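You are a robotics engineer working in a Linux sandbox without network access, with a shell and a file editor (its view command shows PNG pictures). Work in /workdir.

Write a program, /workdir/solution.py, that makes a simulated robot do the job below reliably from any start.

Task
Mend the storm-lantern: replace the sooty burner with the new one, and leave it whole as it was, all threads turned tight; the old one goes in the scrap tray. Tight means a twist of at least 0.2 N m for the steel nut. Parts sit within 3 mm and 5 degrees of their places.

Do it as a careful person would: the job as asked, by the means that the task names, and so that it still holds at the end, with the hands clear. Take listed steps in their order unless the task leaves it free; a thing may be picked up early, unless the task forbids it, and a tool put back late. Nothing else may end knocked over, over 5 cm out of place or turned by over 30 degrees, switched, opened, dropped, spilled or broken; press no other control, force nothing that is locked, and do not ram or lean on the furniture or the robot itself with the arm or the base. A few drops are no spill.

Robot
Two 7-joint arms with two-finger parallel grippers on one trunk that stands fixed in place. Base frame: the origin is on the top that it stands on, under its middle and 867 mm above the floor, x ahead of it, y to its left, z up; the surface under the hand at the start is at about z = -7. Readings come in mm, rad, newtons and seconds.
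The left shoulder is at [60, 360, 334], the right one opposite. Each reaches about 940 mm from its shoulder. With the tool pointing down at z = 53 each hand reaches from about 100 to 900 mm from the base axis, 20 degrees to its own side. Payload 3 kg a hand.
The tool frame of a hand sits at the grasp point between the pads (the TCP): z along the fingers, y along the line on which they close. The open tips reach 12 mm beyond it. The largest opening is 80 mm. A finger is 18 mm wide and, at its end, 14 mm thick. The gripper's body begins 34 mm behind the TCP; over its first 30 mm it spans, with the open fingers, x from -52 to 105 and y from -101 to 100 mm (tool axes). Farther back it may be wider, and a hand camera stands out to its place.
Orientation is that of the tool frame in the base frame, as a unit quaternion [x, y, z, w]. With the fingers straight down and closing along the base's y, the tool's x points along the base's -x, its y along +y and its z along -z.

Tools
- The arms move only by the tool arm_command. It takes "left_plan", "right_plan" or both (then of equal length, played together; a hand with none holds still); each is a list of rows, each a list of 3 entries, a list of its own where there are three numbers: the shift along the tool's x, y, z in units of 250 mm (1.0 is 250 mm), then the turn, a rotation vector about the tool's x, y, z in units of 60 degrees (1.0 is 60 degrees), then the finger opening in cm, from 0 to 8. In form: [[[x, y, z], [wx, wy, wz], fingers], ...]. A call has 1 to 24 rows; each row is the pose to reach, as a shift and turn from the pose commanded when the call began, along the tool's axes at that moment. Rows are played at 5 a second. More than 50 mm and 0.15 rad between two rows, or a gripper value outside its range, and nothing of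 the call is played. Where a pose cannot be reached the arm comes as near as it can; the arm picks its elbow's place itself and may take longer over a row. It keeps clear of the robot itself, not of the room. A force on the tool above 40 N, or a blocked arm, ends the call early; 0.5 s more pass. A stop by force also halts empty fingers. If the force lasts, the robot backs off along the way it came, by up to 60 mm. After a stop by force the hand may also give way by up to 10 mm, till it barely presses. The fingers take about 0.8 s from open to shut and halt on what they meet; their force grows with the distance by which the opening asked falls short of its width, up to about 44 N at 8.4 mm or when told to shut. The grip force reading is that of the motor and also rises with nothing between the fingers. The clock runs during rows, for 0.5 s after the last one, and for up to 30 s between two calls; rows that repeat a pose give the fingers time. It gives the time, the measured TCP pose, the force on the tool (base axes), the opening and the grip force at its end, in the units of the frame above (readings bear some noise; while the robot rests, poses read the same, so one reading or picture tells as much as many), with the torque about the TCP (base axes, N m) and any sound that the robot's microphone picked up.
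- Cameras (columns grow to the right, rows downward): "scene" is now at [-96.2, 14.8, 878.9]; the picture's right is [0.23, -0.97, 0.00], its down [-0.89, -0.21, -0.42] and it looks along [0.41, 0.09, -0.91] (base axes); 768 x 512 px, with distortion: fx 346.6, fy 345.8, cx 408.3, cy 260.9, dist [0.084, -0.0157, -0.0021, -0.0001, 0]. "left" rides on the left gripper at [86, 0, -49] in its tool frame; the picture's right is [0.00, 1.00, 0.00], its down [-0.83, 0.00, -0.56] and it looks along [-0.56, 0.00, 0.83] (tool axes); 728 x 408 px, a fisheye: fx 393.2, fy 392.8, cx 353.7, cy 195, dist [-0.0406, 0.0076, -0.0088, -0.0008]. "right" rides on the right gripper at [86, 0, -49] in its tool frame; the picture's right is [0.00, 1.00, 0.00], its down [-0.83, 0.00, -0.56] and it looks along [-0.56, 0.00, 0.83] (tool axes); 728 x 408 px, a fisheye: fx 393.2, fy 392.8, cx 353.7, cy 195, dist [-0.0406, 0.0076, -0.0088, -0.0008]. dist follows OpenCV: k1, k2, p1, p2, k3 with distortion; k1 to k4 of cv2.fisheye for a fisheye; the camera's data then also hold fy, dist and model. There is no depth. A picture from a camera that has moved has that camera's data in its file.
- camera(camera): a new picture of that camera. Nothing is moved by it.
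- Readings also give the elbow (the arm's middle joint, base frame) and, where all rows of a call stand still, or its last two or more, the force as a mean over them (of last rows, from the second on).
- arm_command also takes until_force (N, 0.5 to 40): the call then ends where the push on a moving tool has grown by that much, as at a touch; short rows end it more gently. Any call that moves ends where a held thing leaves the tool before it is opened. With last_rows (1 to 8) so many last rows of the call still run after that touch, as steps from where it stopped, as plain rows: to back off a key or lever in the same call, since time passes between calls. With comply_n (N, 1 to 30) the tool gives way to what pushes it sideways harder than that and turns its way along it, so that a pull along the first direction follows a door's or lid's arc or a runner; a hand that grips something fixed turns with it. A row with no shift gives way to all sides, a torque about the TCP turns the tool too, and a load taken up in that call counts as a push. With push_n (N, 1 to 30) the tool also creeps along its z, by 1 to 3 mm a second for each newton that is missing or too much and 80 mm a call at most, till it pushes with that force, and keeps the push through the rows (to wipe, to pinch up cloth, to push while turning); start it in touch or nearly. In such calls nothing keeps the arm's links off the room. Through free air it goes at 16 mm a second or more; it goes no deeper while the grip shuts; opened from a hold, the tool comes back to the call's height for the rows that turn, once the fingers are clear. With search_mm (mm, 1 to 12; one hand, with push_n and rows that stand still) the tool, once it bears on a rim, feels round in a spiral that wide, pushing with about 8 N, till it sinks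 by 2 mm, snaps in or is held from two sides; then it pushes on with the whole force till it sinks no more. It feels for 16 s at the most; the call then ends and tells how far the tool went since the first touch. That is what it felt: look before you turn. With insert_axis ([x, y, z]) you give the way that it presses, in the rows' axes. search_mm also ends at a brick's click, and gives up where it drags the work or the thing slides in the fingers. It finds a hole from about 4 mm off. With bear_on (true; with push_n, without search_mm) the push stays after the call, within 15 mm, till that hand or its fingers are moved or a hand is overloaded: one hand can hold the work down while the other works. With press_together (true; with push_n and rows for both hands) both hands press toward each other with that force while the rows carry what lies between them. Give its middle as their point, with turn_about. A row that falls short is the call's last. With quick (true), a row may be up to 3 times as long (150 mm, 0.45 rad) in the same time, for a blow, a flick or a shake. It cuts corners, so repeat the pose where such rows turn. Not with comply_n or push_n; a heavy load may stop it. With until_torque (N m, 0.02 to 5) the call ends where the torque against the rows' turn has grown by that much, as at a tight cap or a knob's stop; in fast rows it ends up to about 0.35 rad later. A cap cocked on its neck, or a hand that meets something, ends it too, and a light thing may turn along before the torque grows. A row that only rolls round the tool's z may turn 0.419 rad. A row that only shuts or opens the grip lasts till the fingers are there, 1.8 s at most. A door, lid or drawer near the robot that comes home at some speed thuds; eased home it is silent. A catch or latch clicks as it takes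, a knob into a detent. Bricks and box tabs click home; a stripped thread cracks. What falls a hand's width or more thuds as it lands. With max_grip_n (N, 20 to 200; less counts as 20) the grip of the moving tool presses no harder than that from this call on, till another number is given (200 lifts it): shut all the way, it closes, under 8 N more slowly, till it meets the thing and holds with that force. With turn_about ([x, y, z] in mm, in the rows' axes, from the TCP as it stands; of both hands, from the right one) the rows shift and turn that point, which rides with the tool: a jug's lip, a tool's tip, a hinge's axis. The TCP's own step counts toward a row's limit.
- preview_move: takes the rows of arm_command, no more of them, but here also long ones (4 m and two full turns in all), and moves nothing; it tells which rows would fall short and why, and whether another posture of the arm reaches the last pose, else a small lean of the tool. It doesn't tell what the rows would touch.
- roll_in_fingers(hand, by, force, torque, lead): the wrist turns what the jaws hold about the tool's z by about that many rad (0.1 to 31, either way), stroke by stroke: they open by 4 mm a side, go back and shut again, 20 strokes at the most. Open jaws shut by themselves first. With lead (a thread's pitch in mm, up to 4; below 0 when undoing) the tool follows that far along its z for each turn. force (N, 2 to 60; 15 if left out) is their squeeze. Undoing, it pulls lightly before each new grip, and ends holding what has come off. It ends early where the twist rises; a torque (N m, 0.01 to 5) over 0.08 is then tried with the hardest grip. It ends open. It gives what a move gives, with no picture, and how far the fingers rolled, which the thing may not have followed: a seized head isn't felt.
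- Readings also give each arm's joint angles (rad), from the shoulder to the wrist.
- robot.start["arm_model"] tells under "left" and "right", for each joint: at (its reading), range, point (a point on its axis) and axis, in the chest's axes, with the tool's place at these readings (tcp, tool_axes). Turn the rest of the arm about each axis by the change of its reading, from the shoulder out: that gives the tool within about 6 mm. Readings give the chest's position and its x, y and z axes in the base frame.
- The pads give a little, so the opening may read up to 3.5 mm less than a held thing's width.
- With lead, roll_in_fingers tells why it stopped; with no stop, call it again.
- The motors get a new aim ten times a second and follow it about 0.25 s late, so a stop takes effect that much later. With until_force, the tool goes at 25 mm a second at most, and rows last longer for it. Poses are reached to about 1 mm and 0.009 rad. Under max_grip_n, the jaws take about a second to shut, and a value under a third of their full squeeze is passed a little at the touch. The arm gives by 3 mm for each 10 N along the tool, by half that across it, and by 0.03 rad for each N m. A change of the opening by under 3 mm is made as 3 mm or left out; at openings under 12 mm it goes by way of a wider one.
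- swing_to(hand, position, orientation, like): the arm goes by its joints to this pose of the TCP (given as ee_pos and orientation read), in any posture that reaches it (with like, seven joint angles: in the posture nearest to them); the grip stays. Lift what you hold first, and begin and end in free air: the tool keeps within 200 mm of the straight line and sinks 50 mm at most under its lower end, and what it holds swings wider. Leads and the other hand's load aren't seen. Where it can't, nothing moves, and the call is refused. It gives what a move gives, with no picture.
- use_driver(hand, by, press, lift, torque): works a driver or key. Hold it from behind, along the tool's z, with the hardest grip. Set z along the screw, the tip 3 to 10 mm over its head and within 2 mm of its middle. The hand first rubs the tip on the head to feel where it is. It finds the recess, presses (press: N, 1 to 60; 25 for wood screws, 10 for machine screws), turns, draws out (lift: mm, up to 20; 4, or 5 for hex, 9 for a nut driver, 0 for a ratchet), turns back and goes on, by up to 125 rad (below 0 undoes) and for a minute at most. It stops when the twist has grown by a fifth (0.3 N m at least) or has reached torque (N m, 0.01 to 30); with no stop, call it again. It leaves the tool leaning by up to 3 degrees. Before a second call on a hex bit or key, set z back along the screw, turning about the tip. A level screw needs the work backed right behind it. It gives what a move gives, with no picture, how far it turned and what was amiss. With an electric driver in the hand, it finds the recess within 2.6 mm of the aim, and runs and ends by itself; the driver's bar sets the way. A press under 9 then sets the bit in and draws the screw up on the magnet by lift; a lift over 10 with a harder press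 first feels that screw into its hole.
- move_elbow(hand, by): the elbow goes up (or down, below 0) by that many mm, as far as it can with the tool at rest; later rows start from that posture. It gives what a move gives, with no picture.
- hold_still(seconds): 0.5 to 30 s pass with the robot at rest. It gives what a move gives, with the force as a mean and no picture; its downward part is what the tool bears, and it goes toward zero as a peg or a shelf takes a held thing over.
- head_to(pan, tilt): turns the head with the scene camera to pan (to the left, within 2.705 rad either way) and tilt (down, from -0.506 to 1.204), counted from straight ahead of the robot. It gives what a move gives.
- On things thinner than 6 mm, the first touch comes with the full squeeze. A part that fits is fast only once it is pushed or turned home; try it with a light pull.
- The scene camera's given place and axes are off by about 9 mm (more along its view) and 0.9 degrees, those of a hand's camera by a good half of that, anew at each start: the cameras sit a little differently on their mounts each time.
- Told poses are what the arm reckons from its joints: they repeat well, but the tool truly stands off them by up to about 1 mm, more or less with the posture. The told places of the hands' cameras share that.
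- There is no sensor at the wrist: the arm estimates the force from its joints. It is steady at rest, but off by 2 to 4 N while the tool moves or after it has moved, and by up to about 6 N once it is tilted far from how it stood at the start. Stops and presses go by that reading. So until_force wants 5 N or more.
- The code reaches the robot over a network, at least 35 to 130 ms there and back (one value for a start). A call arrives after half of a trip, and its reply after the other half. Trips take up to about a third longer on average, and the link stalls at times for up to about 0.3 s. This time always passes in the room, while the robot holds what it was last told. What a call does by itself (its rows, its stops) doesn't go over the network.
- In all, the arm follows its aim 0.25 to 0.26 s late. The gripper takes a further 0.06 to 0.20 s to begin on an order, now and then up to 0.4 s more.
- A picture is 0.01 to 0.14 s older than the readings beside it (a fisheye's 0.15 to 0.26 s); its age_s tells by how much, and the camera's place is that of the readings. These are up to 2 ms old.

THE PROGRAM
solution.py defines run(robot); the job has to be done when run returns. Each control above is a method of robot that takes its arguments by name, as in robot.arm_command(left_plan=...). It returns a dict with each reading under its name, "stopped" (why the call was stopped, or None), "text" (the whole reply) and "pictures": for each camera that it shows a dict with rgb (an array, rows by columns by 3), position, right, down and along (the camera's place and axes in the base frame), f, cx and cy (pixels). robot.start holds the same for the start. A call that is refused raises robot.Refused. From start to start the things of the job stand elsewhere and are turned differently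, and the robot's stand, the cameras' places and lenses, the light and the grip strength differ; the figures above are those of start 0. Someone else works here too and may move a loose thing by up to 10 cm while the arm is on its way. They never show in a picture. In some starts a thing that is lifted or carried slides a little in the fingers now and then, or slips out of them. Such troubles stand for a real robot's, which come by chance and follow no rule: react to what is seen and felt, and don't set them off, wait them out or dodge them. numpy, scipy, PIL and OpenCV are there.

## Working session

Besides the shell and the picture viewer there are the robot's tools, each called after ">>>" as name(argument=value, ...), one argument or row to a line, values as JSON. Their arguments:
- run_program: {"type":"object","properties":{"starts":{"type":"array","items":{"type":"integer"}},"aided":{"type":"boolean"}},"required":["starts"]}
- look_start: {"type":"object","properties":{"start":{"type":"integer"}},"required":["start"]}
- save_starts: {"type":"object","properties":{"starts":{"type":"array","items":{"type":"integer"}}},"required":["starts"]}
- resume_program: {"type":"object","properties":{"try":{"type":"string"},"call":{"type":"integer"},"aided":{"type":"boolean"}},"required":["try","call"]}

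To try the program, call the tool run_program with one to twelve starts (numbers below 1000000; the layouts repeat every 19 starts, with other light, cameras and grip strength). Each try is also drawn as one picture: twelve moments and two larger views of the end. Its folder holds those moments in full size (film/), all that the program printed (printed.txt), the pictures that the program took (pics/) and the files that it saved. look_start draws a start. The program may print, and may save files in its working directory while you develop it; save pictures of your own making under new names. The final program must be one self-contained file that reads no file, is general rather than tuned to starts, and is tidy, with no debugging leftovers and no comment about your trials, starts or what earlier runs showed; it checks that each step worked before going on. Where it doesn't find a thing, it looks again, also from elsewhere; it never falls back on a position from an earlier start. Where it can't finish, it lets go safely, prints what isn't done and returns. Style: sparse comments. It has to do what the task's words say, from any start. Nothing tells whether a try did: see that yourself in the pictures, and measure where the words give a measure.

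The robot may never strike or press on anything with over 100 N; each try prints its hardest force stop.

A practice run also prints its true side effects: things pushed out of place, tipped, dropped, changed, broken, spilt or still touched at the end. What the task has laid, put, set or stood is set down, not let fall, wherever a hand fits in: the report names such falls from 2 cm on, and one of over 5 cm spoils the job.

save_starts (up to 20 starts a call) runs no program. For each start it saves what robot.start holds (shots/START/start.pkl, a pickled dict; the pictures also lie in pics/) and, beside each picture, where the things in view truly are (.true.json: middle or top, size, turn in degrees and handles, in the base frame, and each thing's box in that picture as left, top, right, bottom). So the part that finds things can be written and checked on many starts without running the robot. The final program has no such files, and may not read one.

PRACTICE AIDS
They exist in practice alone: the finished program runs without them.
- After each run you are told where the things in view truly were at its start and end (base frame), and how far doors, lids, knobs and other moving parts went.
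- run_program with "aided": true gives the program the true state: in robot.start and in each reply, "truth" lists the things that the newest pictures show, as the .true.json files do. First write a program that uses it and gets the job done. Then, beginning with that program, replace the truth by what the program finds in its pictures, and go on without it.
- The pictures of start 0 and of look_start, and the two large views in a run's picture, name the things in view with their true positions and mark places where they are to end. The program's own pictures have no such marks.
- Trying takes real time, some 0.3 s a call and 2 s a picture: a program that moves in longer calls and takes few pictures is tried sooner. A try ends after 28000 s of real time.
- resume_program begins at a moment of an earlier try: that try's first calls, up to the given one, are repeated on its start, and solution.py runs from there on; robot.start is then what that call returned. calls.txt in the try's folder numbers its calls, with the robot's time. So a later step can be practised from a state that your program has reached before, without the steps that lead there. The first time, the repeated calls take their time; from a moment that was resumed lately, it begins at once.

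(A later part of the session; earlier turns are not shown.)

>>> run_program(
  starts=[160,163,164,165,166,167,168,169,170,171,172,173],
)

```text
start 160: the program ran to its end; ended at 290 s after 138 calls; force stops 0; side effects: none; picture: runs/053_start160/film.png
truly, at the start (base frame, mm): red lantern tank middle [276.0, 38.0, 94.0], turned -91.0 degrees; new burner middle [171.0, 290.0, 24.0], turned 152.0 degrees; glass chimney middle [276.0, 38.0, 105.0], turned -91.0 degrees; red lantern hood middle [276.0, 38.0, 174.0], turned -91.0 degrees; steel nut middle [276.0, 93.0, 174.0], turned -91.0 degrees; steel nut middle [275.0, -17.0, 174.0], turned -91.0 degrees; sooty burner middle [276.0, 38.0, 63.0], turned -91.0 degrees; scrap top [331.0, -131.0, 5.0], turned -83.0 degrees; filter top middle [747.0, -328.0, 342.0], turned -83.0 degrees; soda maker head middle [735.0, -108.0, 318.0], turned to 80.0 degrees (shut 0.0, open 80.0); filter tap middle [608.0, -345.0, 180.0], turned to 0.0 degrees (shut 0.0, open 90.0); filter crock middle [724.0, -331.0, 212.0], turned -83.0 degrees; nut cracker lever middle [645.0, 214.0, 199.0], turned to -75.0 degrees (shut -75.0, open 4.0); gas button middle [790.0, -101.0, 327.0], slid to -0.0 (shut 0.0, open 5.0); filter stand middle [754.0, -327.0, 65.0], turned -83.0 degrees; pressing cup middle [628.0, 484.0, 194.0], slid to 82.0 (shut 0.0, open 82.0)
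truly, at the end (base frame, mm): red lantern tank middle [276.0, 38.0, 94.0], turned -91.0 degrees; new burner middle [240.0, -100.0, 24.0], turned 32.0 degrees; glass chimney middle [276.0, 38.0, 105.0], turned -91.0 degrees; sooty burner middle [276.0, 38.0, 63.0], turned -91.0 degrees; scrap top [331.0, -131.0, 5.0], turned -83.0 degrees; scrap tray middle [331.0, -131.0, 12.0], turned -83.0 degrees; lantern work board middle [267.0, 108.0, -3.0], turned -83.0 degrees; wiping cloth middle [326.0, -321.0, -5.0], its own corners [[238.0, -247.0, -1.0], [252.0, -404.0, -5.0], [409.0, -392.0, -2.0], [395.0, -236.0, -5.0]], 100% lying open; mug middle [464.0, -268.0, 38.0], turned -63.0 degrees; soda bottle middle [557.0, -8.0, 92.0], turned -83.0 degrees; pecan middle [563.0, 63.0, 3.0], turned -3.0 degrees; water jug middle [432.0, -456.0, 67.0], turned 67.0 degrees; pecan middle [557.0, 118.0, 3.0], turned -3.0 degrees; burner stand middle [278.0, 310.0, 9.0], turned -83.0 degrees; pecan middle [608.0, 68.0, 3.0], turned -3.0 degrees
truly, parts that move: soda maker head turns from 0 (shut) to 80 (open) degrees: 80 at the start, 80 to 80 on the way, 80 at the end; filter tap turns from 0 (shut) to 90 (open) degrees: 0 at the start, 0 to 0 on the way, 0 at the end; nut cracker lever turns from -75 (shut) to 4 (open) degrees: -75 at the start, -75 to -75 on the way, -75 at the end; gas button slides from 0 (shut) to 5 (open) mm: -0 at the start, -0 to -0 on the way, -0 at the end; pressing cup slides from 0 (shut) to 82 (open) mm: 82 at the start, 82 to 82 on the way, 82 at the end; wind-up lamp switch turns from -11 (shut) to 11 (open) degrees: -11 at the start, -11 to -11 on the way, -11 at the end; lamp crank turns from 0 (shut) to 360 (open) degrees: -0 at the start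, -0 to -0 on the way, -0 at the end
Trying again: a pose was out of reach
Trying again: a pose was out of reach
Trying again: a pose was out of reach
Trying again: a pose was out of reach
Trying again: a pose was out of reach
Trying again: a pose was out of reach
Trying again: a pose was out of reach
Trying again: a pose was out of reach
Trying again: a pose was out of reach
Trying again: a pose was out of reach
Trying again: a pose was out of reach
Trying again: a pose was out of reach
Trying again: a pose was out of reach
Trying again: a pose was out of reach
Trying again: a pose was out of reach
Trying again: a pose was out of reach
Trying again: a pose was out of reach
Trying again: a pose was out of reach
Trying again: a pose was out of reach
Trying again: a pose was out of reach
Trying again: a pose was out of reach
Trying again: a pose was out of reach
Trying again: a pose was out of reach
Trying again: a pose was out of reach
Trying again: a pose was out of reach
Trying again: a pose was out of reach
Trying again: a pose was out of reach
Trying again: a pose was out of reach
Trying again: a pose was out of reach
Stopped: it went wrong too often
Not done: get the new burner ready; undo a nut and set it aside; undo a nut and set it aside; take the hood off; take the chimney off; pick up a nut that has fallen; pick up a nut that has fallen; put the sooty burner in the scrap tray; fit the new burner; fit the chimney; fit the hood; put a nut on and run it down; put a nut on and run it down; tighten a nut; tighten a nut; make sure that the new burner sits in its socket; make sure that the new burner sits in its socket; put the sooty burner back in the tray if it had to make way

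start 163: the program ran to its end; ended at 1277 s after 774 calls; force stops 0; side effects: none; picture: runs/053_start163/film.png
truly, at the start (base frame, mm): red lantern tank middle [260.0, 55.0, 92.0], turned -79.0 degrees; new burner middle [366.0, 315.0, 7.0], turned -12.0 degrees; glass chimney middle [260.0, 55.0, 103.0], turned -79.0 degrees; red lantern hood middle [260.0, 55.0, 172.0], turned -79.0 degrees; steel nut middle [250.0, 109.0, 172.0], turned -79.0 degrees; steel nut middle [271.0, 1.0, 172.0], turned -79.0 degrees; sooty burner middle [260.0, 55.0, 61.0], turned -79.0 degrees; scrap top [309.0, -89.0, 3.0], turned -84.0 degrees; soda maker head middle [738.0, -80.0, 316.0], turned to 80.0 degrees (shut 0.0, open 80.0); filter top middle [753.0, -300.0, 340.0], turned -82.0 degrees; filter tap middle [615.0, -320.0, 178.0], turned to 0.0 degrees (shut 0.0, open 90.0); gas button middle [793.0, -73.0, 325.0], slid to -0.0 (shut 0.0, open 5.0); nut cracker lever middle [642.0, 239.0, 197.0], turned to -75.0 degrees (shut -75.0, open 4.0); pressing cup middle [621.0, 509.0, 192.0], slid to 82.0 (shut 0.0, open 82.0); filter crock middle [731.0, -303.0, 210.0], turned -82.0 degrees; soda bottle middle [558.0, 16.0, 90.0], turned -82.0 degrees
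truly, at the end (base frame, mm): red lantern tank middle [260.0, 58.0, 92.0], turned -82.0 degrees; new burner middle [260.0, 58.0, 61.0], turned 75.0 degrees; glass chimney middle [260.0, 57.0, 103.0], turned 82.0 degrees; red lantern hood middle [261.0, 58.0, 172.0], turned -82.0 degrees; steel nut middle [252.0, 112.0, 172.0], turned 123.0 degrees; steel nut middle [268.0, 3.0, 172.0], turned -14.0 degrees; sooty burner middle [311.0, -89.0, 26.0], turned -7.0 degrees; scrap top [310.0, -88.0, 3.0], turned -84.0 degrees; coffee bean jar middle [382.0, 809.0, 40.0], turned -82.0 degrees; pressing cup middle [621.0, 509.0, 192.0], slid to 82.0 (shut 0.0, open 82.0); coffee caddy middle [266.0, 702.0, 33.0], turned -82.0 degrees
truly, parts that move: soda maker head turns from 0 (shut) to 80 (open) degrees: 80 at the start, 80 to 80 on the way, 80 at the end; filter tap turns from 0 (shut) to 90 (open) degrees: 0 at the start, 0 to 0 on the way, 0 at the end; gas button slides from 0 (shut) to 5 (open) mm: -0 at the start, -0 to -0 on the way, -0 at the end; nut cracker lever turns from -75 (shut) to 4 (open) degrees: -75 at the start, -75 to -75 on the way, -75 at the end; pressing cup slides from 0 (shut) to 82 (open) mm: 82 at the start, 82 to 82 on the way, 82 at the end; wind-up lamp switch turns from -11 (shut) to 11 (open) degrees: -11 at the start, -11 to -11 on the way, -11 at the end; lamp crank turns from 0 (shut) to 360 (open) degrees: -0 at the start, -0 to -0 on the way, -0 at the end
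Trying again: the nut is not where it was
A nut took a twist of 0.41 N m
A nut took a twist of 0.57 N m
The lantern is mended

start 164: the program ran to its end; ended at 1244 s after 756 calls; force stops 0; side effects: none; picture: runs/053_start164/film.png
truly, at the start (base frame, mm): red lantern tank middle [237.0, -95.0, 101.0], turned -56.0 degrees; new burner middle [188.0, 38.0, 31.0], turned 54.0 degrees; glass chimney middle [237.0, -95.0, 112.0], turned -56.0 degrees; red lantern hood middle [237.0, -95.0, 181.0], turned -56.0 degrees; steel nut middle [206.0, -49.0, 181.0], turned -56.0 degrees; steel nut middle [267.0, -141.0, 181.0], turned -56.0 degrees; sooty burner middle [237.0, -95.0, 70.0], turned -56.0 degrees; scrap top [289.0, -254.0, 12.0], turned 78.0 degrees; nut cracker lever middle [680.0, -25.0, 205.0], turned to -75.0 degrees (shut -75.0, open 4.0); pressing cup middle [646.0, 243.0, 201.0], slid to 82.0 (shut 0.0, open 82.0); filter tap middle [677.0, -585.0, 186.0], turned to 0.0 degrees (shut 0.0, open 90.0); mug middle [529.0, -517.0, 45.0], turned -60.0 degrees; soda bottle middle [606.0, -252.0, 99.0], turned -80.0 degrees; tumbler middle [611.0, 105.0, 42.0], turned -80.0 degrees; soda maker head middle [790.0, -340.0, 325.0], turned to 80.0 degrees (shut 0.0, open 80.0); nut cracker middle [627.0, -35.0, 36.0], turned -80.0 degrees
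truly, at the end (base frame, mm): red lantern tank middle [236.0, -97.0, 101.0], turned -59.0 degrees; new burner middle [236.0, -98.0, 70.0], turned 57.0 degrees; glass chimney middle [236.0, -98.0, 112.0], turned -171.0 degrees; red lantern hood middle [236.0, -97.0, 181.0], turned -58.0 degrees; steel nut middle [207.0, -51.0, 181.0], turned -43.0 degrees; steel nut middle [264.0, -144.0, 181.0], turned 159.0 degrees; sooty burner middle [289.0, -253.0, 35.0], turned -6.0 degrees; scrap top [288.0, -253.0, 12.0], turned 78.0 degrees; water jug middle [509.0, -707.0, 74.0], turned 70.0 degrees; wind-up lamp switch middle [662.0, -771.0, 132.0], turned to -11.0 degrees (shut -11.0, open 11.0); filter tap middle [677.0, -585.0, 186.0], turned to 0.0 degrees (shut 0.0, open 90.0)
truly, parts that move: nut cracker lever turns from -75 (shut) to 4 (open) degrees: -75 at the start, -75 to -75 on the way, -75 at the end; pressing cup slides from 0 (shut) to 82 (open) mm: 82 at the start, 82 to 82 on the way, 82 at the end; filter tap turns from 0 (shut) to 90 (open) degrees: 0 at the start, 0 to 0 on the way, 0 at the end; soda maker head turns from 0 (shut) to 80 (open) degrees: 80 at the start, 80 to 80 on the way, 80 at the end; wind-up lamp switch turns from -11 (shut) to 11 (open) degrees: -11 at the start, -11 to -11 on the way, -11 at the end
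Trying again: the new burner is not where it was
A nut took a twist of 0.50 N m
A nut took a twist of 0.74 N m
The lantern is mended

start 165: the program ran to its end; ended at 1333 s after 772 calls; force stops 0; side effects: none; picture: runs/053_start165/film.png
truly, at the start (base frame, mm): red lantern tank middle [226.0, -2.0, 95.0], turned -88.0 degrees; new burner middle [170.0, 165.0, 26.0], turned 41.0 degrees; glass chimney middle [226.0, -2.0, 107.0], turned -88.0 degrees; red lantern hood middle [226.0, -2.0, 175.0], turned -88.0 degrees; steel nut middle [224.0, 53.0, 175.0], turned -88.0 degrees; steel nut middle [228.0, -57.0, 175.0], turned -88.0 degrees; sooty burner middle [226.0, -2.0, 64.0], turned -88.0 degrees; scrap top [270.0, -246.0, 7.0], turned -88.0 degrees; filter top middle [692.0, -485.0, 344.0], turned -89.0 degrees; soda maker head middle [704.0, -265.0, 320.0], turned to 80.0 degrees (shut 0.0, open 80.0); filter tap middle [552.0, -487.0, 181.0], turned to 0.0 degrees (shut 0.0, open 90.0); gas button middle [759.0, -264.0, 328.0], slid to -0.0 (shut 0.0, open 5.0); filter crock middle [670.0, -485.0, 214.0], turned -89.0 degrees; nut cracker lever middle [648.0, 65.0, 200.0], turned to -75.0 degrees (shut -75.0, open 4.0); pressing cup middle [661.0, 335.0, 195.0], slid to 82.0 (shut 0.0, open 82.0); soda maker middle [696.0, -265.0, 159.0], turned -89.0 degrees
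truly, at the end (base frame, mm): red lantern tank middle [228.0, -3.0, 95.0], turned -88.0 degrees; new burner middle [228.0, -3.0, 64.0], turned 42.0 degrees; glass chimney middle [227.0, -3.0, 107.0], turned 63.0 degrees; red lantern hood middle [228.0, -3.0, 175.0], turned -88.0 degrees; steel nut middle [226.0, 52.0, 175.0], turned -26.0 degrees; steel nut middle [230.0, -57.0, 175.0], turned 115.0 degrees; sooty burner middle [270.0, -247.0, 30.0], turned -62.0 degrees; scrap top [270.0, -245.0, 7.0], turned -88.0 degrees; wind-up lamp switch middle [506.0, -668.0, 126.0], turned to -11.0 degrees (shut -11.0, open 11.0); wind-up lamp middle [505.0, -698.0, 59.0], turned -89.0 degrees; filter tap middle [552.0, -487.0, 181.0], turned to 0.0 degrees (shut 0.0, open 90.0); lamp crank middle [507.0, -804.0, 43.0], turned to -0.0 degrees (shut 0.0, open 360.0); water jug middle [366.0, -579.0, 69.0], turned 61.0 degrees; coffee bean jar middle [461.0, 662.0, 44.0], turned -89.0 degrees; filter top middle [692.0, -485.0, 344.0], turned -89.0 degrees
truly, parts that move: soda maker head turns from 0 (shut) to 80 (open) degrees: 80 at the start, 80 to 80 on the way, 80 at the end; filter tap turns from 0 (shut) to 90 (open) degrees: 0 at the start, 0 to 0 on the way, 0 at the end; gas button slides from 0 (shut) to 5 (open) mm: -0 at the start, -0 to -0 on the way, -0 at the end; nut cracker lever turns from -75 (shut) to 4 (open) degrees: -75 at the start, -75 to -75 on the way, -75 at the end; pressing cup slides from 0 (shut) to 82 (open) mm: 82 at the start, 82 to 82 on the way, 82 at the end; wind-up lamp switch turns from -11 (shut) to 11 (open) degrees: -11 at the start, -11 to -11 on the way, -11 at the end; lamp crank turns from 0 (shut) to 360 (open) degrees: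 -0 at the start, -0 to -0 on the way, -0 at the end
Trying again: the hood is not where it was
A nut took a twist of 0.37 N m
A nut took a twist of 0.29 N m
The lantern is mended

start 166: the program ran to its end; ended at 1316 s after 792 calls; force stops 0; side effects: none; picture: runs/053_start166/film.png
truly, at the start (base frame, mm): red lantern tank middle [243.0, -84.0, 93.0], turned -82.0 degrees; new burner middle [266.0, 148.0, 24.0], turned -173.0 degrees; glass chimney middle [243.0, -84.0, 105.0], turned -82.0 degrees; red lantern hood middle [243.0, -84.0, 173.0], turned -82.0 degrees; steel nut middle [235.0, -30.0, 173.0], turned -82.0 degrees; steel nut middle [250.0, -139.0, 173.0], turned -82.0 degrees; sooty burner middle [243.0, -84.0, 63.0], turned -82.0 degrees; scrap top [256.0, -256.0, 5.0], turned -91.0 degrees; nut cracker lever middle [651.0, -53.0, 198.0], turned to -75.0 degrees (shut -75.0, open 4.0); soda maker head middle [731.0, -377.0, 318.0], turned to 80.0 degrees (shut 0.0, open 80.0); soda bottle middle [556.0, -272.0, 92.0], turned -85.0 degrees; pressing cup middle [643.0, 217.0, 193.0], slid to 82.0 (shut 0.0, open 82.0); filter tap middle [596.0, -610.0, 179.0], turned to 0.0 degrees (shut 0.0, open 90.0); mug middle [454.0, -529.0, 38.0], turned -65.0 degrees; gas button middle [786.0, -373.0, 326.0], slid to -0.0 (shut 0.0, open 5.0); filter top middle [735.0, -598.0, 342.0], turned -85.0 degrees
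truly, at the end (base frame, mm): red lantern tank middle [246.0, -86.0, 93.0], turned -81.0 degrees; new burner middle [246.0, -86.0, 63.0], turned -68.0 degrees; glass chimney middle [246.0, -86.0, 105.0], turned -117.0 degrees; red lantern hood middle [247.0, -87.0, 173.0], turned -81.0 degrees; steel nut middle [238.0, -32.0, 173.0], turned -21.0 degrees; steel nut middle [255.0, -141.0, 173.0], turned 43.0 degrees; sooty burner middle [257.0, -257.0, 28.0], turned -174.0 degrees; scrap top [257.0, -256.0, 5.0], turned -91.0 degrees; wind-up lamp switch middle [562.0, -794.0, 125.0], turned to -11.0 degrees (shut -11.0, open 11.0); filter tap middle [596.0, -610.0, 179.0], turned to 0.0 degrees (shut 0.0, open 90.0); water jug middle [416.0, -716.0, 67.0], turned 65.0 degrees; filter top middle [735.0, -598.0, 342.0], turned -85.0 degrees; wind-up lamp middle [564.0, -824.0, 57.0], turned -85.0 degrees
truly, parts that move: nut cracker lever turns from -75 (shut) to 4 (open) degrees: -75 at the start, -75 to -75 on the way, -75 at the end; soda maker head turns from 0 (shut) to 80 (open) degrees: 80 at the start, 80 to 80 on the way, 80 at the end; pressing cup slides from 0 (shut) to 82 (open) mm: 82 at the start, 82 to 82 on the way, 82 at the end; filter tap turns from 0 (shut) to 90 (open) degrees: 0 at the start, 0 to 0 on the way, 0 at the end; gas button slides from 0 (shut) to 5 (open) mm: -0 at the start, -0 to -0 on the way, -0 at the end; wind-up lamp switch turns from -11 (shut) to 11 (open) degrees: -11 at the start, -11 to -11 on the way, -11 at the end
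Trying again: the chimney left the fingers
Trying again: the new burner is not where it was
A nut took a twist of 0.28 N m
A nut took a twist of 0.40 N m
The lantern is mended

start 167: the program ran to its end; ended at 244 s after 128 calls; force stops 0; side effects: none; picture: runs/053_start167/film.png
truly, at the start (base frame, mm): red lantern tank middle [230.0, 151.0, 95.0], turned -105.0 degrees; new burner middle [366.0, 363.0, 10.0], turned 18.0 degrees; glass chimney middle [230.0, 151.0, 107.0], turned -105.0 degrees; red lantern hood middle [230.0, 151.0, 175.0], turned -105.0 degrees; steel nut middle [244.0, 205.0, 175.0], turned -105.0 degrees; steel nut middle [216.0, 98.0, 175.0], turned -105.0 degrees; sooty burner middle [230.0, 151.0, 64.0], turned -105.0 degrees; scrap top [270.0, -164.0, 7.0], turned -89.0 degrees; soda maker head middle [716.0, -193.0, 320.0], turned to 80.0 degrees (shut 0.0, open 80.0); nut cracker lever middle [680.0, 139.0, 200.0], turned to -75.0 degrees (shut -75.0, open 4.0); soda bottle middle [557.0, -65.0, 94.0], turned -93.0 degrees; gas button middle [771.0, -195.0, 328.0], slid to -0.0 (shut 0.0, open 5.0); pecan middle [575.0, 4.0, 4.0], turned -13.0 degrees; pressing cup middle [709.0, 408.0, 195.0], slid to 82.0 (shut 0.0, open 82.0); pecan middle [578.0, 59.0, 4.0], turned -13.0 degrees; pecan middle [620.0, 2.0, 4.0], turned -13.0 degrees
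truly, at the end (base frame, mm): red lantern tank middle [230.0, 151.0, 95.0], turned -105.0 degrees; new burner middle [366.0, 363.0, 10.0], turned 18.0 degrees; glass chimney middle [230.0, 151.0, 107.0], turned -105.0 degrees; red lantern hood middle [230.0, 151.0, 175.0], turned -105.0 degrees; steel nut middle [244.0, 205.0, 175.0], turned -105.0 degrees; steel nut middle [216.0, 98.0, 175.0], turned -105.0 degrees; sooty burner middle [230.0, 151.0, 64.0], turned -105.0 degrees; scrap top [270.0, -164.0, 7.0], turned -89.0 degrees; wind-up lamp switch middle [494.0, -583.0, 126.0], turned to -11.0 degrees (shut -11.0, open 11.0); lamp crank middle [487.0, -719.0, 43.0], turned to -0.0 degrees (shut 0.0, open 360.0); coffee caddy middle [395.0, 663.0, 36.0], turned -93.0 degrees; coffee bean jar middle [529.0, 747.0, 44.0], turned -93.0 degrees; wind-up lamp middle [492.0, -613.0, 59.0], turned -93.0 degrees
truly, parts that move: soda maker head turns from 0 (shut) to 80 (open) degrees: 80 at the start, 80 to 80 on the way, 80 at the end; nut cracker lever turns from -75 (shut) to 4 (open) degrees: -75 at the start, -75 to -75 on the way, -75 at the end; gas button slides from 0 (shut) to 5 (open) mm: -0 at the start, -0 to -0 on the way, -0 at the end; pressing cup slides from 0 (shut) to 82 (open) mm: 82 at the start, 82 to 82 on the way, 82 at the end; wind-up lamp switch turns from -11 (shut) to 11 (open) degrees: -11 at the start, -11 to -11 on the way, -11 at the end; lamp crank turns from 0 (shut) to 360 (open) degrees: -0 at the start, -0 to -0 on the way, -0 at the end; filter tap turns from 0 (shut) to 90 (open) degrees: 0 at the start, 0 to 0 on the way, 0 at the end
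Stopped: the new burner was not found
Not done: find the lantern, the tray and the new burner; plan where to set things aside; get the new burner ready; undo a nut and set it aside; undo a nut and set it aside; take the hood off; take the chimney off; pick up a nut that has fallen; pick up a nut that has fallen; put the sooty burner in the scrap tray; fit the new burner; fit the chimney; fit the hood; put a nut on and run it down; put a nut on and run it down; tighten a nut; tighten a nut; make sure that the new burner sits in its socket; make sure that the new burner sits in its socket; put the sooty burner back in the tray if it had to make way

start 168: the program ran to its end; ended at 2077 s after 1254 calls; force stops 0; side effects: none; picture: runs/053_start168/film.png
truly, at the start (base frame, mm): red lantern tank middle [293.0, 372.0, 99.0], turned -96.0 degrees; new burner middle [438.0, 532.0, 20.0], turned -75.0 degrees; glass chimney middle [293.0, 372.0, 110.0], turned -96.0 degrees; red lantern hood middle [293.0, 372.0, 179.0], turned -96.0 degrees; steel nut middle [299.0, 427.0, 179.0], turned -96.0 degrees; steel nut middle [287.0, 317.0, 179.0], turned -96.0 degrees; sooty burner middle [293.0, 372.0, 68.0], turned -96.0 degrees; scrap top [302.0, 125.0, 10.0], turned -96.0 degrees; soda maker head middle [699.0, -4.0, 323.0], turned to 80.0 degrees (shut 0.0, open 80.0); gas button middle [753.0, -12.0, 331.0], slid to -0.0 (shut 0.0, open 5.0); filter top middle [651.0, -220.0, 347.0], turned -99.0 degrees; filter tap middle [513.0, -199.0, 184.0], turned to 0.0 degrees (shut 0.0, open 90.0); filter crock middle [629.0, -216.0, 217.0], turned -99.0 degrees; soda bottle middle [553.0, 139.0, 97.0], turned -99.0 degrees; soda maker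 middle [691.0, -3.0, 162.0], turned -99.0 degrees; mug middle [394.0, -87.0, 43.0], turned -79.0 degrees
truly, at the end (base frame, mm): red lantern tank middle [295.0, 377.0, 99.0], turned -98.0 degrees; new burner middle [296.0, 376.0, 68.0], turned -166.0 degrees; glass chimney middle [296.0, 376.0, 110.0], turned -106.0 degrees; red lantern hood middle [295.0, 376.0, 179.0], turned -100.0 degrees; steel nut middle [303.0, 431.0, 179.0], turned -113.0 degrees; steel nut middle [287.0, 322.0, 179.0], turned 1.0 degrees; sooty burner middle [303.0, 124.0, 33.0], turned -72.0 degrees; scrap top [302.0, 124.0, 10.0], turned -96.0 degrees; coffee caddy middle [468.0, 880.0, 40.0], turned -99.0 degrees
truly, parts that move: soda maker head turns from 0 (shut) to 80 (open) degrees: 80 at the start, 80 to 80 on the way, 80 at the end; gas button slides from 0 (shut) to 5 (open) mm: -0 at the start, -0 to -0 on the way, -0 at the end; filter tap turns from 0 (shut) to 90 (open) degrees: 0 at the start, 0 to 0 on the way, 0 at the end; nut cracker lever turns from -75 (shut) to 4 (open) degrees: -75 at the start, -75 to -75 on the way, -75 at the end; wind-up lamp switch turns from -11 (shut) to 11 (open) degrees: -11 at the start, -11 to -11 on the way, -11 at the end; lamp crank turns from 0 (shut) to 360 (open) degrees: -0 at the start, -0 to -0 on the way, -0 at the end; kitchen scale tare button slides from 0 (shut) to 2 (open) mm: -0 at the start, -0 to -0 on the way, -0 at the end; pressing cup slides from 0 (shut) to 82 (open) mm: 82 at the start, 82 to 82 on the way, 82 at the end
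Trying again: the hand met something
Trying again: a pose was out of reach
Trying again: a pose was out of reach
A nut took a twist of 0.58 N m
A nut took a twist of 0.54 N m
The lantern is mended

start 169: the program ran to its end; ended at 1293 s after 797 calls; force stops 0; side effects: none; picture: runs/053_start169/film.png
truly, at the start (base frame, mm): red lantern tank middle [250.0, 7.0, 99.0], turned -67.0 degrees; new burner middle [220.0, 317.0, 30.0], turned 8.0 degrees; glass chimney middle [250.0, 7.0, 111.0], turned -67.0 degrees; red lantern hood middle [250.0, 7.0, 179.0], turned -67.0 degrees; steel nut middle [228.0, 58.0, 179.0], turned -67.0 degrees; steel nut middle [271.0, -43.0, 179.0], turned -67.0 degrees; sooty burner middle [250.0, 7.0, 68.0], turned -67.0 degrees; scrap top [323.0, -217.0, 11.0], turned -81.0 degrees; soda maker head middle [740.0, -180.0, 324.0], turned to 80.0 degrees (shut 0.0, open 80.0); nut cracker lever middle [639.0, 138.0, 204.0], turned to -75.0 degrees (shut -75.0, open 4.0); gas button middle [795.0, -172.0, 332.0], slid to -0.0 (shut 0.0, open 5.0); filter top middle [759.0, -400.0, 348.0], turned -81.0 degrees; pressing cup middle [613.0, 407.0, 199.0], slid to 82.0 (shut 0.0, open 82.0); filter tap middle [621.0, -422.0, 185.0], turned to 0.0 degrees (shut 0.0, open 90.0); filter crock middle [737.0, -404.0, 218.0], turned -81.0 degrees; soda maker middle [732.0, -182.0, 163.0], turned -81.0 degrees
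truly, at the end (base frame, mm): red lantern tank middle [252.0, 8.0, 99.0], turned -70.0 degrees; new burner middle [252.0, 9.0, 68.0], turned 155.0 degrees; glass chimney middle [252.0, 7.0, 111.0], turned -67.0 degrees; red lantern hood middle [252.0, 8.0, 179.0], turned -70.0 degrees; steel nut middle [233.0, 60.0, 179.0], turned -101.0 degrees; steel nut middle [272.0, -43.0, 179.0], turned 24.0 degrees; sooty burner middle [323.0, -219.0, 34.0], turned -35.0 degrees; scrap top [323.0, -217.0, 11.0], turned -81.0 degrees; coffee bean jar middle [370.0, 703.0, 48.0], turned -81.0 degrees; wind-up lamp switch middle [600.0, -607.0, 130.0], turned to -11.0 degrees (shut -11.0, open 11.0); water jug middle [449.0, -539.0, 73.0], turned 69.0 degrees
truly, parts that move: soda maker head turns from 0 (shut) to 80 (open) degrees: 80 at the start, 80 to 80 on the way, 80 at the end; nut cracker lever turns from -75 (shut) to 4 (open) degrees: -75 at the start, -75 to -75 on the way, -75 at the end; gas button slides from 0 (shut) to 5 (open) mm: -0 at the start, -0 to -0 on the way, -0 at the end; pressing cup slides from 0 (shut) to 82 (open) mm: 82 at the start, 82 to 82 on the way, 82 at the end; filter tap turns from 0 (shut) to 90 (open) degrees: 0 at the start, 0 to 0 on the way, 0 at the end; wind-up lamp switch turns from -11 (shut) to 11 (open) degrees: -11 at the start, -11 to -11 on the way, -11 at the end
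A nut took a twist of 0.60 N m
A nut took a twist of 0.43 N m
The lantern is mended

start 170: the program ran to its end; ended at 1550 s after 917 calls; force stops 1, the hardest at 40 N; side effects: none; picture: runs/053_start170/film.png
truly, at the start (base frame, mm): red lantern tank middle [249.0, 109.0, 92.0], turned -90.0 degrees; new burner middle [279.0, 414.0, 22.0], turned -107.0 degrees; glass chimney middle [249.0, 109.0, 103.0], turned -90.0 degrees; red lantern hood middle [249.0, 109.0, 172.0], turned -90.0 degrees; steel nut middle [249.0, 164.0, 172.0], turned -90.0 degrees; steel nut middle [249.0, 54.0, 172.0], turned -90.0 degrees; sooty burner middle [249.0, 109.0, 61.0], turned -90.0 degrees; scrap top [273.0, -91.0, 3.0], turned -93.0 degrees; soda maker head middle [707.0, -104.0, 316.0], turned to 80.0 degrees (shut 0.0, open 80.0); soda bottle middle [548.0, 24.0, 90.0], turned -93.0 degrees; nut cracker lever middle [672.0, 228.0, 196.0], turned to -75.0 degrees (shut -75.0, open 4.0); pressing cup middle [702.0, 497.0, 192.0], slid to 82.0 (shut 0.0, open 82.0); burner stand middle [296.0, 353.0, 6.0], turned -93.0 degrees; soda maker middle [699.0, -103.0, 155.0], turned -93.0 degrees; filter top middle [680.0, -323.0, 340.0], turned -93.0 degrees; filter tap middle [541.0, -316.0, 177.0], turned to 0.0 degrees (shut 0.0, open 90.0)
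truly, at the end (base frame, mm): red lantern tank middle [247.0, 112.0, 92.0], turned -90.0 degrees; new burner middle [246.0, 112.0, 61.0], turned -90.0 degrees; glass chimney middle [246.0, 112.0, 103.0], turned -92.0 degrees; red lantern hood middle [247.0, 111.0, 172.0], turned -91.0 degrees; steel nut middle [247.0, 167.0, 172.0], turned 55.0 degrees; steel nut middle [246.0, 57.0, 172.0], turned -98.0 degrees; sooty burner middle [273.0, -91.0, 26.0], turned 21.0 degrees; scrap top [273.0, -91.0, 3.0], turned -93.0 degrees; coffee caddy middle [390.0, 753.0, 33.0], turned -93.0 degrees; wind-up lamp switch middle [482.0, -493.0, 123.0], turned to -11.0 degrees (shut -11.0, open 11.0); lamp crank middle [474.0, -629.0, 39.0], turned to -0.0 degrees (shut 0.0, open 360.0); coffee bean jar middle [525.0, 837.0, 40.0], turned -93.0 degrees
truly, parts that move: soda maker head turns from 0 (shut) to 80 (open) degrees: 80 at the start, 80 to 80 on the way, 80 at the end; nut cracker lever turns from -75 (shut) to 4 (open) degrees: -75 at the start, -75 to -75 on the way, -75 at the end; pressing cup slides from 0 (shut) to 82 (open) mm: 82 at the start, 82 to 82 on the way, 82 at the end; filter tap turns from 0 (shut) to 90 (open) degrees: 0 at the start, 0 to 0 on the way, 0 at the end; wind-up lamp switch turns from -11 (shut) to 11 (open) degrees: -11 at the start, -11 to -11 on the way, -11 at the end; lamp crank turns from 0 (shut) to 360 (open) degrees: -0 at the start, -0 to -0 on the way, -0 at the end
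Trying again: the new burner is not where it was
Trying again: the hand met something
Trying again: the hand met something
Trying again: the hand met something
Trying again: stopped in row 3 (right hand): the force on the tool passed its limit at 40 N (the readings are from after the stop); the commanded pose is now the measured one
A nut took a twist of 0.33 N m
A nut took a twist of 0.48 N m
The lantern is mended

start 171: the program ran to its end; ended at 1369 s after 806 calls; force stops 0; side effects: none; picture: runs/053_start171/film.png
truly, at the start (base frame, mm): red lantern tank middle [242.0, 142.0, 94.0], turned -102.0 degrees; new burner middle [333.0, 411.0, 24.0], turned -168.0 degrees; glass chimney middle [242.0, 142.0, 105.0], turned -102.0 degrees; red lantern hood middle [242.0, 142.0, 174.0], turned -102.0 degrees; steel nut middle [253.0, 196.0, 174.0], turned -102.0 degrees; steel nut middle [230.0, 88.0, 174.0], turned -102.0 degrees; sooty burner middle [242.0, 142.0, 63.0], turned -102.0 degrees; scrap top [226.0, -105.0, 5.0], turned -102.0 degrees; soda maker head middle [711.0, -162.0, 318.0], turned to 80.0 degrees (shut 0.0, open 80.0); gas button middle [765.0, -168.0, 326.0], slid to -0.0 (shut 0.0, open 5.0); soda bottle middle [560.0, -25.0, 92.0], turned -96.0 degrees; nut cracker lever middle [696.0, 171.0, 198.0], turned to -75.0 degrees (shut -75.0, open 4.0); soda maker middle [703.0, -161.0, 157.0], turned -96.0 degrees; filter top middle [672.0, -379.0, 342.0], turned -96.0 degrees; filter tap middle [532.0, -364.0, 179.0], turned to 0.0 degrees (shut 0.0, open 90.0); pecan middle [582.0, 43.0, 2.0], turned -16.0 degrees
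truly, at the end (base frame, mm): red lantern tank middle [244.0, 145.0, 94.0], turned -104.0 degrees; new burner middle [244.0, 145.0, 63.0], turned -97.0 degrees; glass chimney middle [244.0, 146.0, 105.0], turned -106.0 degrees; red lantern hood middle [244.0, 146.0, 174.0], turned -104.0 degrees; steel nut middle [257.0, 198.0, 174.0], turned 72.0 degrees; steel nut middle [230.0, 92.0, 174.0], turned 48.0 degrees; sooty burner middle [226.0, -105.0, 28.0], turned 30.0 degrees; scrap top [226.0, -104.0, 5.0], turned -102.0 degrees; wind-up lamp switch middle [463.0, -537.0, 125.0], turned to -11.0 degrees (shut -11.0, open 11.0); lamp crank middle [448.0, -673.0, 41.0], turned to -0.0 degrees (shut 0.0, open 360.0); coffee caddy middle [445.0, 712.0, 34.0], turned -96.0 degrees
truly, parts that move: soda maker head turns from 0 (shut) to 80 (open) degrees: 80 at the start, 80 to 80 on the way, 80 at the end; gas button slides from 0 (shut) to 5 (open) mm: -0 at the start, -0 to -0 on the way, -0 at the end; nut cracker lever turns from -75 (shut) to 4 (open) degrees: -75 at the start, -75 to -75 on the way, -75 at the end; filter tap turns from 0 (shut) to 90 (open) degrees: 0 at the start, 0 to 0 on the way, 0 at the end; wind-up lamp switch turns from -11 (shut) to 11 (open) degrees: -11 at the start, -11 to -11 on the way, -11 at the end; lamp crank turns from 0 (shut) to 360 (open) degrees: -0 at the start, -0 to -0 on the way, -0 at the end; pressing cup slides from 0 (shut) to 82 (open) mm: 82 at the start, 82 to 82 on the way, 82 at the end
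A nut took a twist of 0.72 N m
A nut took a twist of 0.41 N m
The lantern is mended

start 172: the program ran to its end; ended at 1198 s after 728 calls; force stops 0; side effects: none; picture: runs/053_start172/film.png
truly, at the start (base frame, mm): red lantern tank middle [248.0, -30.0, 101.0], turned -102.0 degrees; new burner middle [302.0, 185.0, 32.0], turned -39.0 degrees; glass chimney middle [248.0, -30.0, 113.0], turned -102.0 degrees; red lantern hood middle [248.0, -30.0, 181.0], turned -102.0 degrees; steel nut middle [259.0, 24.0, 181.0], turned -102.0 degrees; steel nut middle [237.0, -84.0, 181.0], turned -102.0 degrees; sooty burner middle [248.0, -30.0, 70.0], turned -102.0 degrees; scrap top [240.0, -207.0, 13.0], turned -110.0 degrees; nut cracker lever middle [660.0, 17.0, 206.0], turned to -75.0 degrees (shut -75.0, open 4.0); soda maker head middle [746.0, -306.0, 326.0], turned to 80.0 degrees (shut 0.0, open 80.0); pressing cup middle [647.0, 287.0, 201.0], slid to 82.0 (shut 0.0, open 82.0); filter tap middle [615.0, -541.0, 187.0], turned to 0.0 degrees (shut 0.0, open 90.0); soda bottle middle [569.0, -204.0, 100.0], turned -84.0 degrees; filter top middle [754.0, -526.0, 350.0], turned -84.0 degrees; tumbler middle [601.0, 151.0, 42.0], turned -84.0 degrees; filter crock middle [732.0, -529.0, 220.0], turned -84.0 degrees
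truly, at the end (base frame, mm): red lantern tank middle [247.0, -30.0, 101.0], turned -106.0 degrees; new burner middle [246.0, -30.0, 70.0], turned 24.0 degrees; glass chimney middle [247.0, -30.0, 113.0], turned 96.0 degrees; red lantern hood middle [247.0, -30.0, 181.0], turned -106.0 degrees; steel nut middle [262.0, 23.0, 181.0], turned 92.0 degrees; steel nut middle [232.0, -83.0, 181.0], turned -103.0 degrees; sooty burner middle [240.0, -210.0, 36.0], turned -174.0 degrees; scrap top [240.0, -208.0, 13.0], turned -110.0 degrees; wind-up lamp switch middle [585.0, -725.0, 132.0], turned to -11.0 degrees (shut -11.0, open 11.0); water jug middle [438.0, -650.0, 75.0], turned 66.0 degrees; filter tap middle [615.0, -541.0, 187.0], turned to 0.0 degrees (shut 0.0, open 90.0); wind-up lamp middle [588.0, -755.0, 65.0], turned -84.0 degrees; coffee bean jar middle [418.0, 594.0, 50.0], turned -84.0 degrees
truly, parts that move: nut cracker lever turns from -75 (shut) to 4 (open) degrees: -75 at the start, -75 to -75 on the way, -75 at the end; soda maker head turns from 0 (shut) to 80 (open) degrees: 80 at the start, 80 to 80 on the way, 80 at the end; pressing cup slides from 0 (shut) to 82 (open) mm: 82 at the start, 82 to 82 on the way, 82 at the end; filter tap turns from 0 (shut) to 90 (open) degrees: 0 at the start, 0 to 0 on the way, 0 at the end; wind-up lamp switch turns from -11 (shut) to 11 (open) degrees: -11 at the start, -11 to -11 on the way, -11 at the end
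A nut took a twist of 0.62 N m
A nut took a twist of 0.38 N m
The lantern is mended

start 173: the program ran to its end; ended at 1181 s after 748 calls; force stops 0; side effects: none; picture: runs/053_start173/film.png
truly, at the start (base frame, mm): red lantern tank middle [234.0, -165.0, 100.0], turned -130.0 degrees; new burner middle [218.0, 16.0, 30.0], turned 145.0 degrees; glass chimney middle [234.0, -165.0, 111.0], turned -130.0 degrees; red lantern hood middle [234.0, -165.0, 180.0], turned -130.0 degrees; steel nut middle [270.0, -123.0, 180.0], turned -130.0 degrees; steel nut middle [199.0, -208.0, 180.0], turned -130.0 degrees; sooty burner middle [234.0, -165.0, 69.0], turned -130.0 degrees; scrap top [276.0, -361.0, 11.0], turned -88.0 degrees; nut cracker lever middle [675.0, 0.0, 204.0], turned to -75.0 degrees (shut -75.0, open 4.0); soda bottle middle [577.0, -218.0, 98.0], turned -86.0 degrees; soda maker head middle [751.0, -326.0, 324.0], turned to 80.0 degrees (shut 0.0, open 80.0); gas button middle [806.0, -321.0, 332.0], slid to -0.0 (shut 0.0, open 5.0); pecan middle [583.0, -93.0, 8.0], turned -6.0 degrees; pecan middle [587.0, -148.0, 8.0], turned -6.0 degrees; filter tap middle [613.0, -557.0, 185.0], turned to 0.0 degrees (shut 0.0, open 90.0); pecan middle [628.0, -89.0, 8.0], turned -6.0 degrees
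truly, at the end (base frame, mm): red lantern tank middle [235.0, -165.0, 100.0], turned -132.0 degrees; new burner middle [236.0, -164.0, 69.0], turned 61.0 degrees; glass chimney middle [236.0, -165.0, 111.0], turned -122.0 degrees; red lantern hood middle [236.0, -164.0, 180.0], turned -132.0 degrees; steel nut middle [272.0, -124.0, 180.0], turned -20.0 degrees; steel nut middle [199.0, -206.0, 180.0], turned -32.0 degrees; sooty burner middle [277.0, -362.0, 34.0], turned -95.0 degrees; scrap top [277.0, -362.0, 11.0], turned -88.0 degrees; wind-up lamp switch middle [578.0, -740.0, 131.0], turned to -11.0 degrees (shut -11.0, open 11.0); water jug middle [432.0, -660.0, 73.0], turned 64.0 degrees; filter tap middle [613.0, -557.0, 185.0], turned to 0.0 degrees (shut 0.0, open 90.0); wind-up lamp middle [579.0, -770.0, 63.0], turned -86.0 degrees; filter top middle [753.0, -546.0, 348.0], turned -86.0 degrees
truly, parts that move: nut cracker lever turns from -75 (shut) to 4 (open) degrees: -75 at the start, -75 to -75 on the way, -75 at the end; soda maker head turns from 0 (shut) to 80 (open) degrees: 80 at the start, 80 to 80 on the way, 80 at the end; gas button slides from 0 (shut) to 5 (open) mm: -0 at the start, -0 to -0 on the way, -0 at the end; filter tap turns from 0 (shut) to 90 (open) degrees: 0 at the start, 0 to 0 on the way, 0 at the end; wind-up lamp switch turns from -11 (shut) to 11 (open) degrees: -11 at the start, -11 to -11 on the way, -11 at the end; pressing cup slides from 0 (shut) to 82 (open) mm: 82 at the start, 82 to 82 on the way, 82 at the end
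A nut took a twist of 0.26 N m
A nut took a twist of 0.48 N m
The lantern is mended
```

```bash
cd /workdir; md5sum solution.py dev/solution_053.py dev/solution_052.py; wc -l solution.py src/*.py; ls; ls -d */ | head -30
```

```text
d2d6074e1340c65fb17c8321946c8357  solution.py
d2d6074e1340c65fb17c8321946c8357  dev/solution_053.py
421af620d85b738caaca32b5910c7e72  dev/solution_052.py
  1731 solution.py
   300 src/a_geom.py
   396 src/b_vision.py
   239 src/c_arm.py
   796 src/d_job.py
  3462 total
__pycache__
build.sh
crop.py
dev
lm.py
mont.py
pics
pl.sh
runs
shots
solution.py
src
start0
summ.py
v
__pycache__/
dev/
pics/
runs/
shots/
src/
start0/
v/
```

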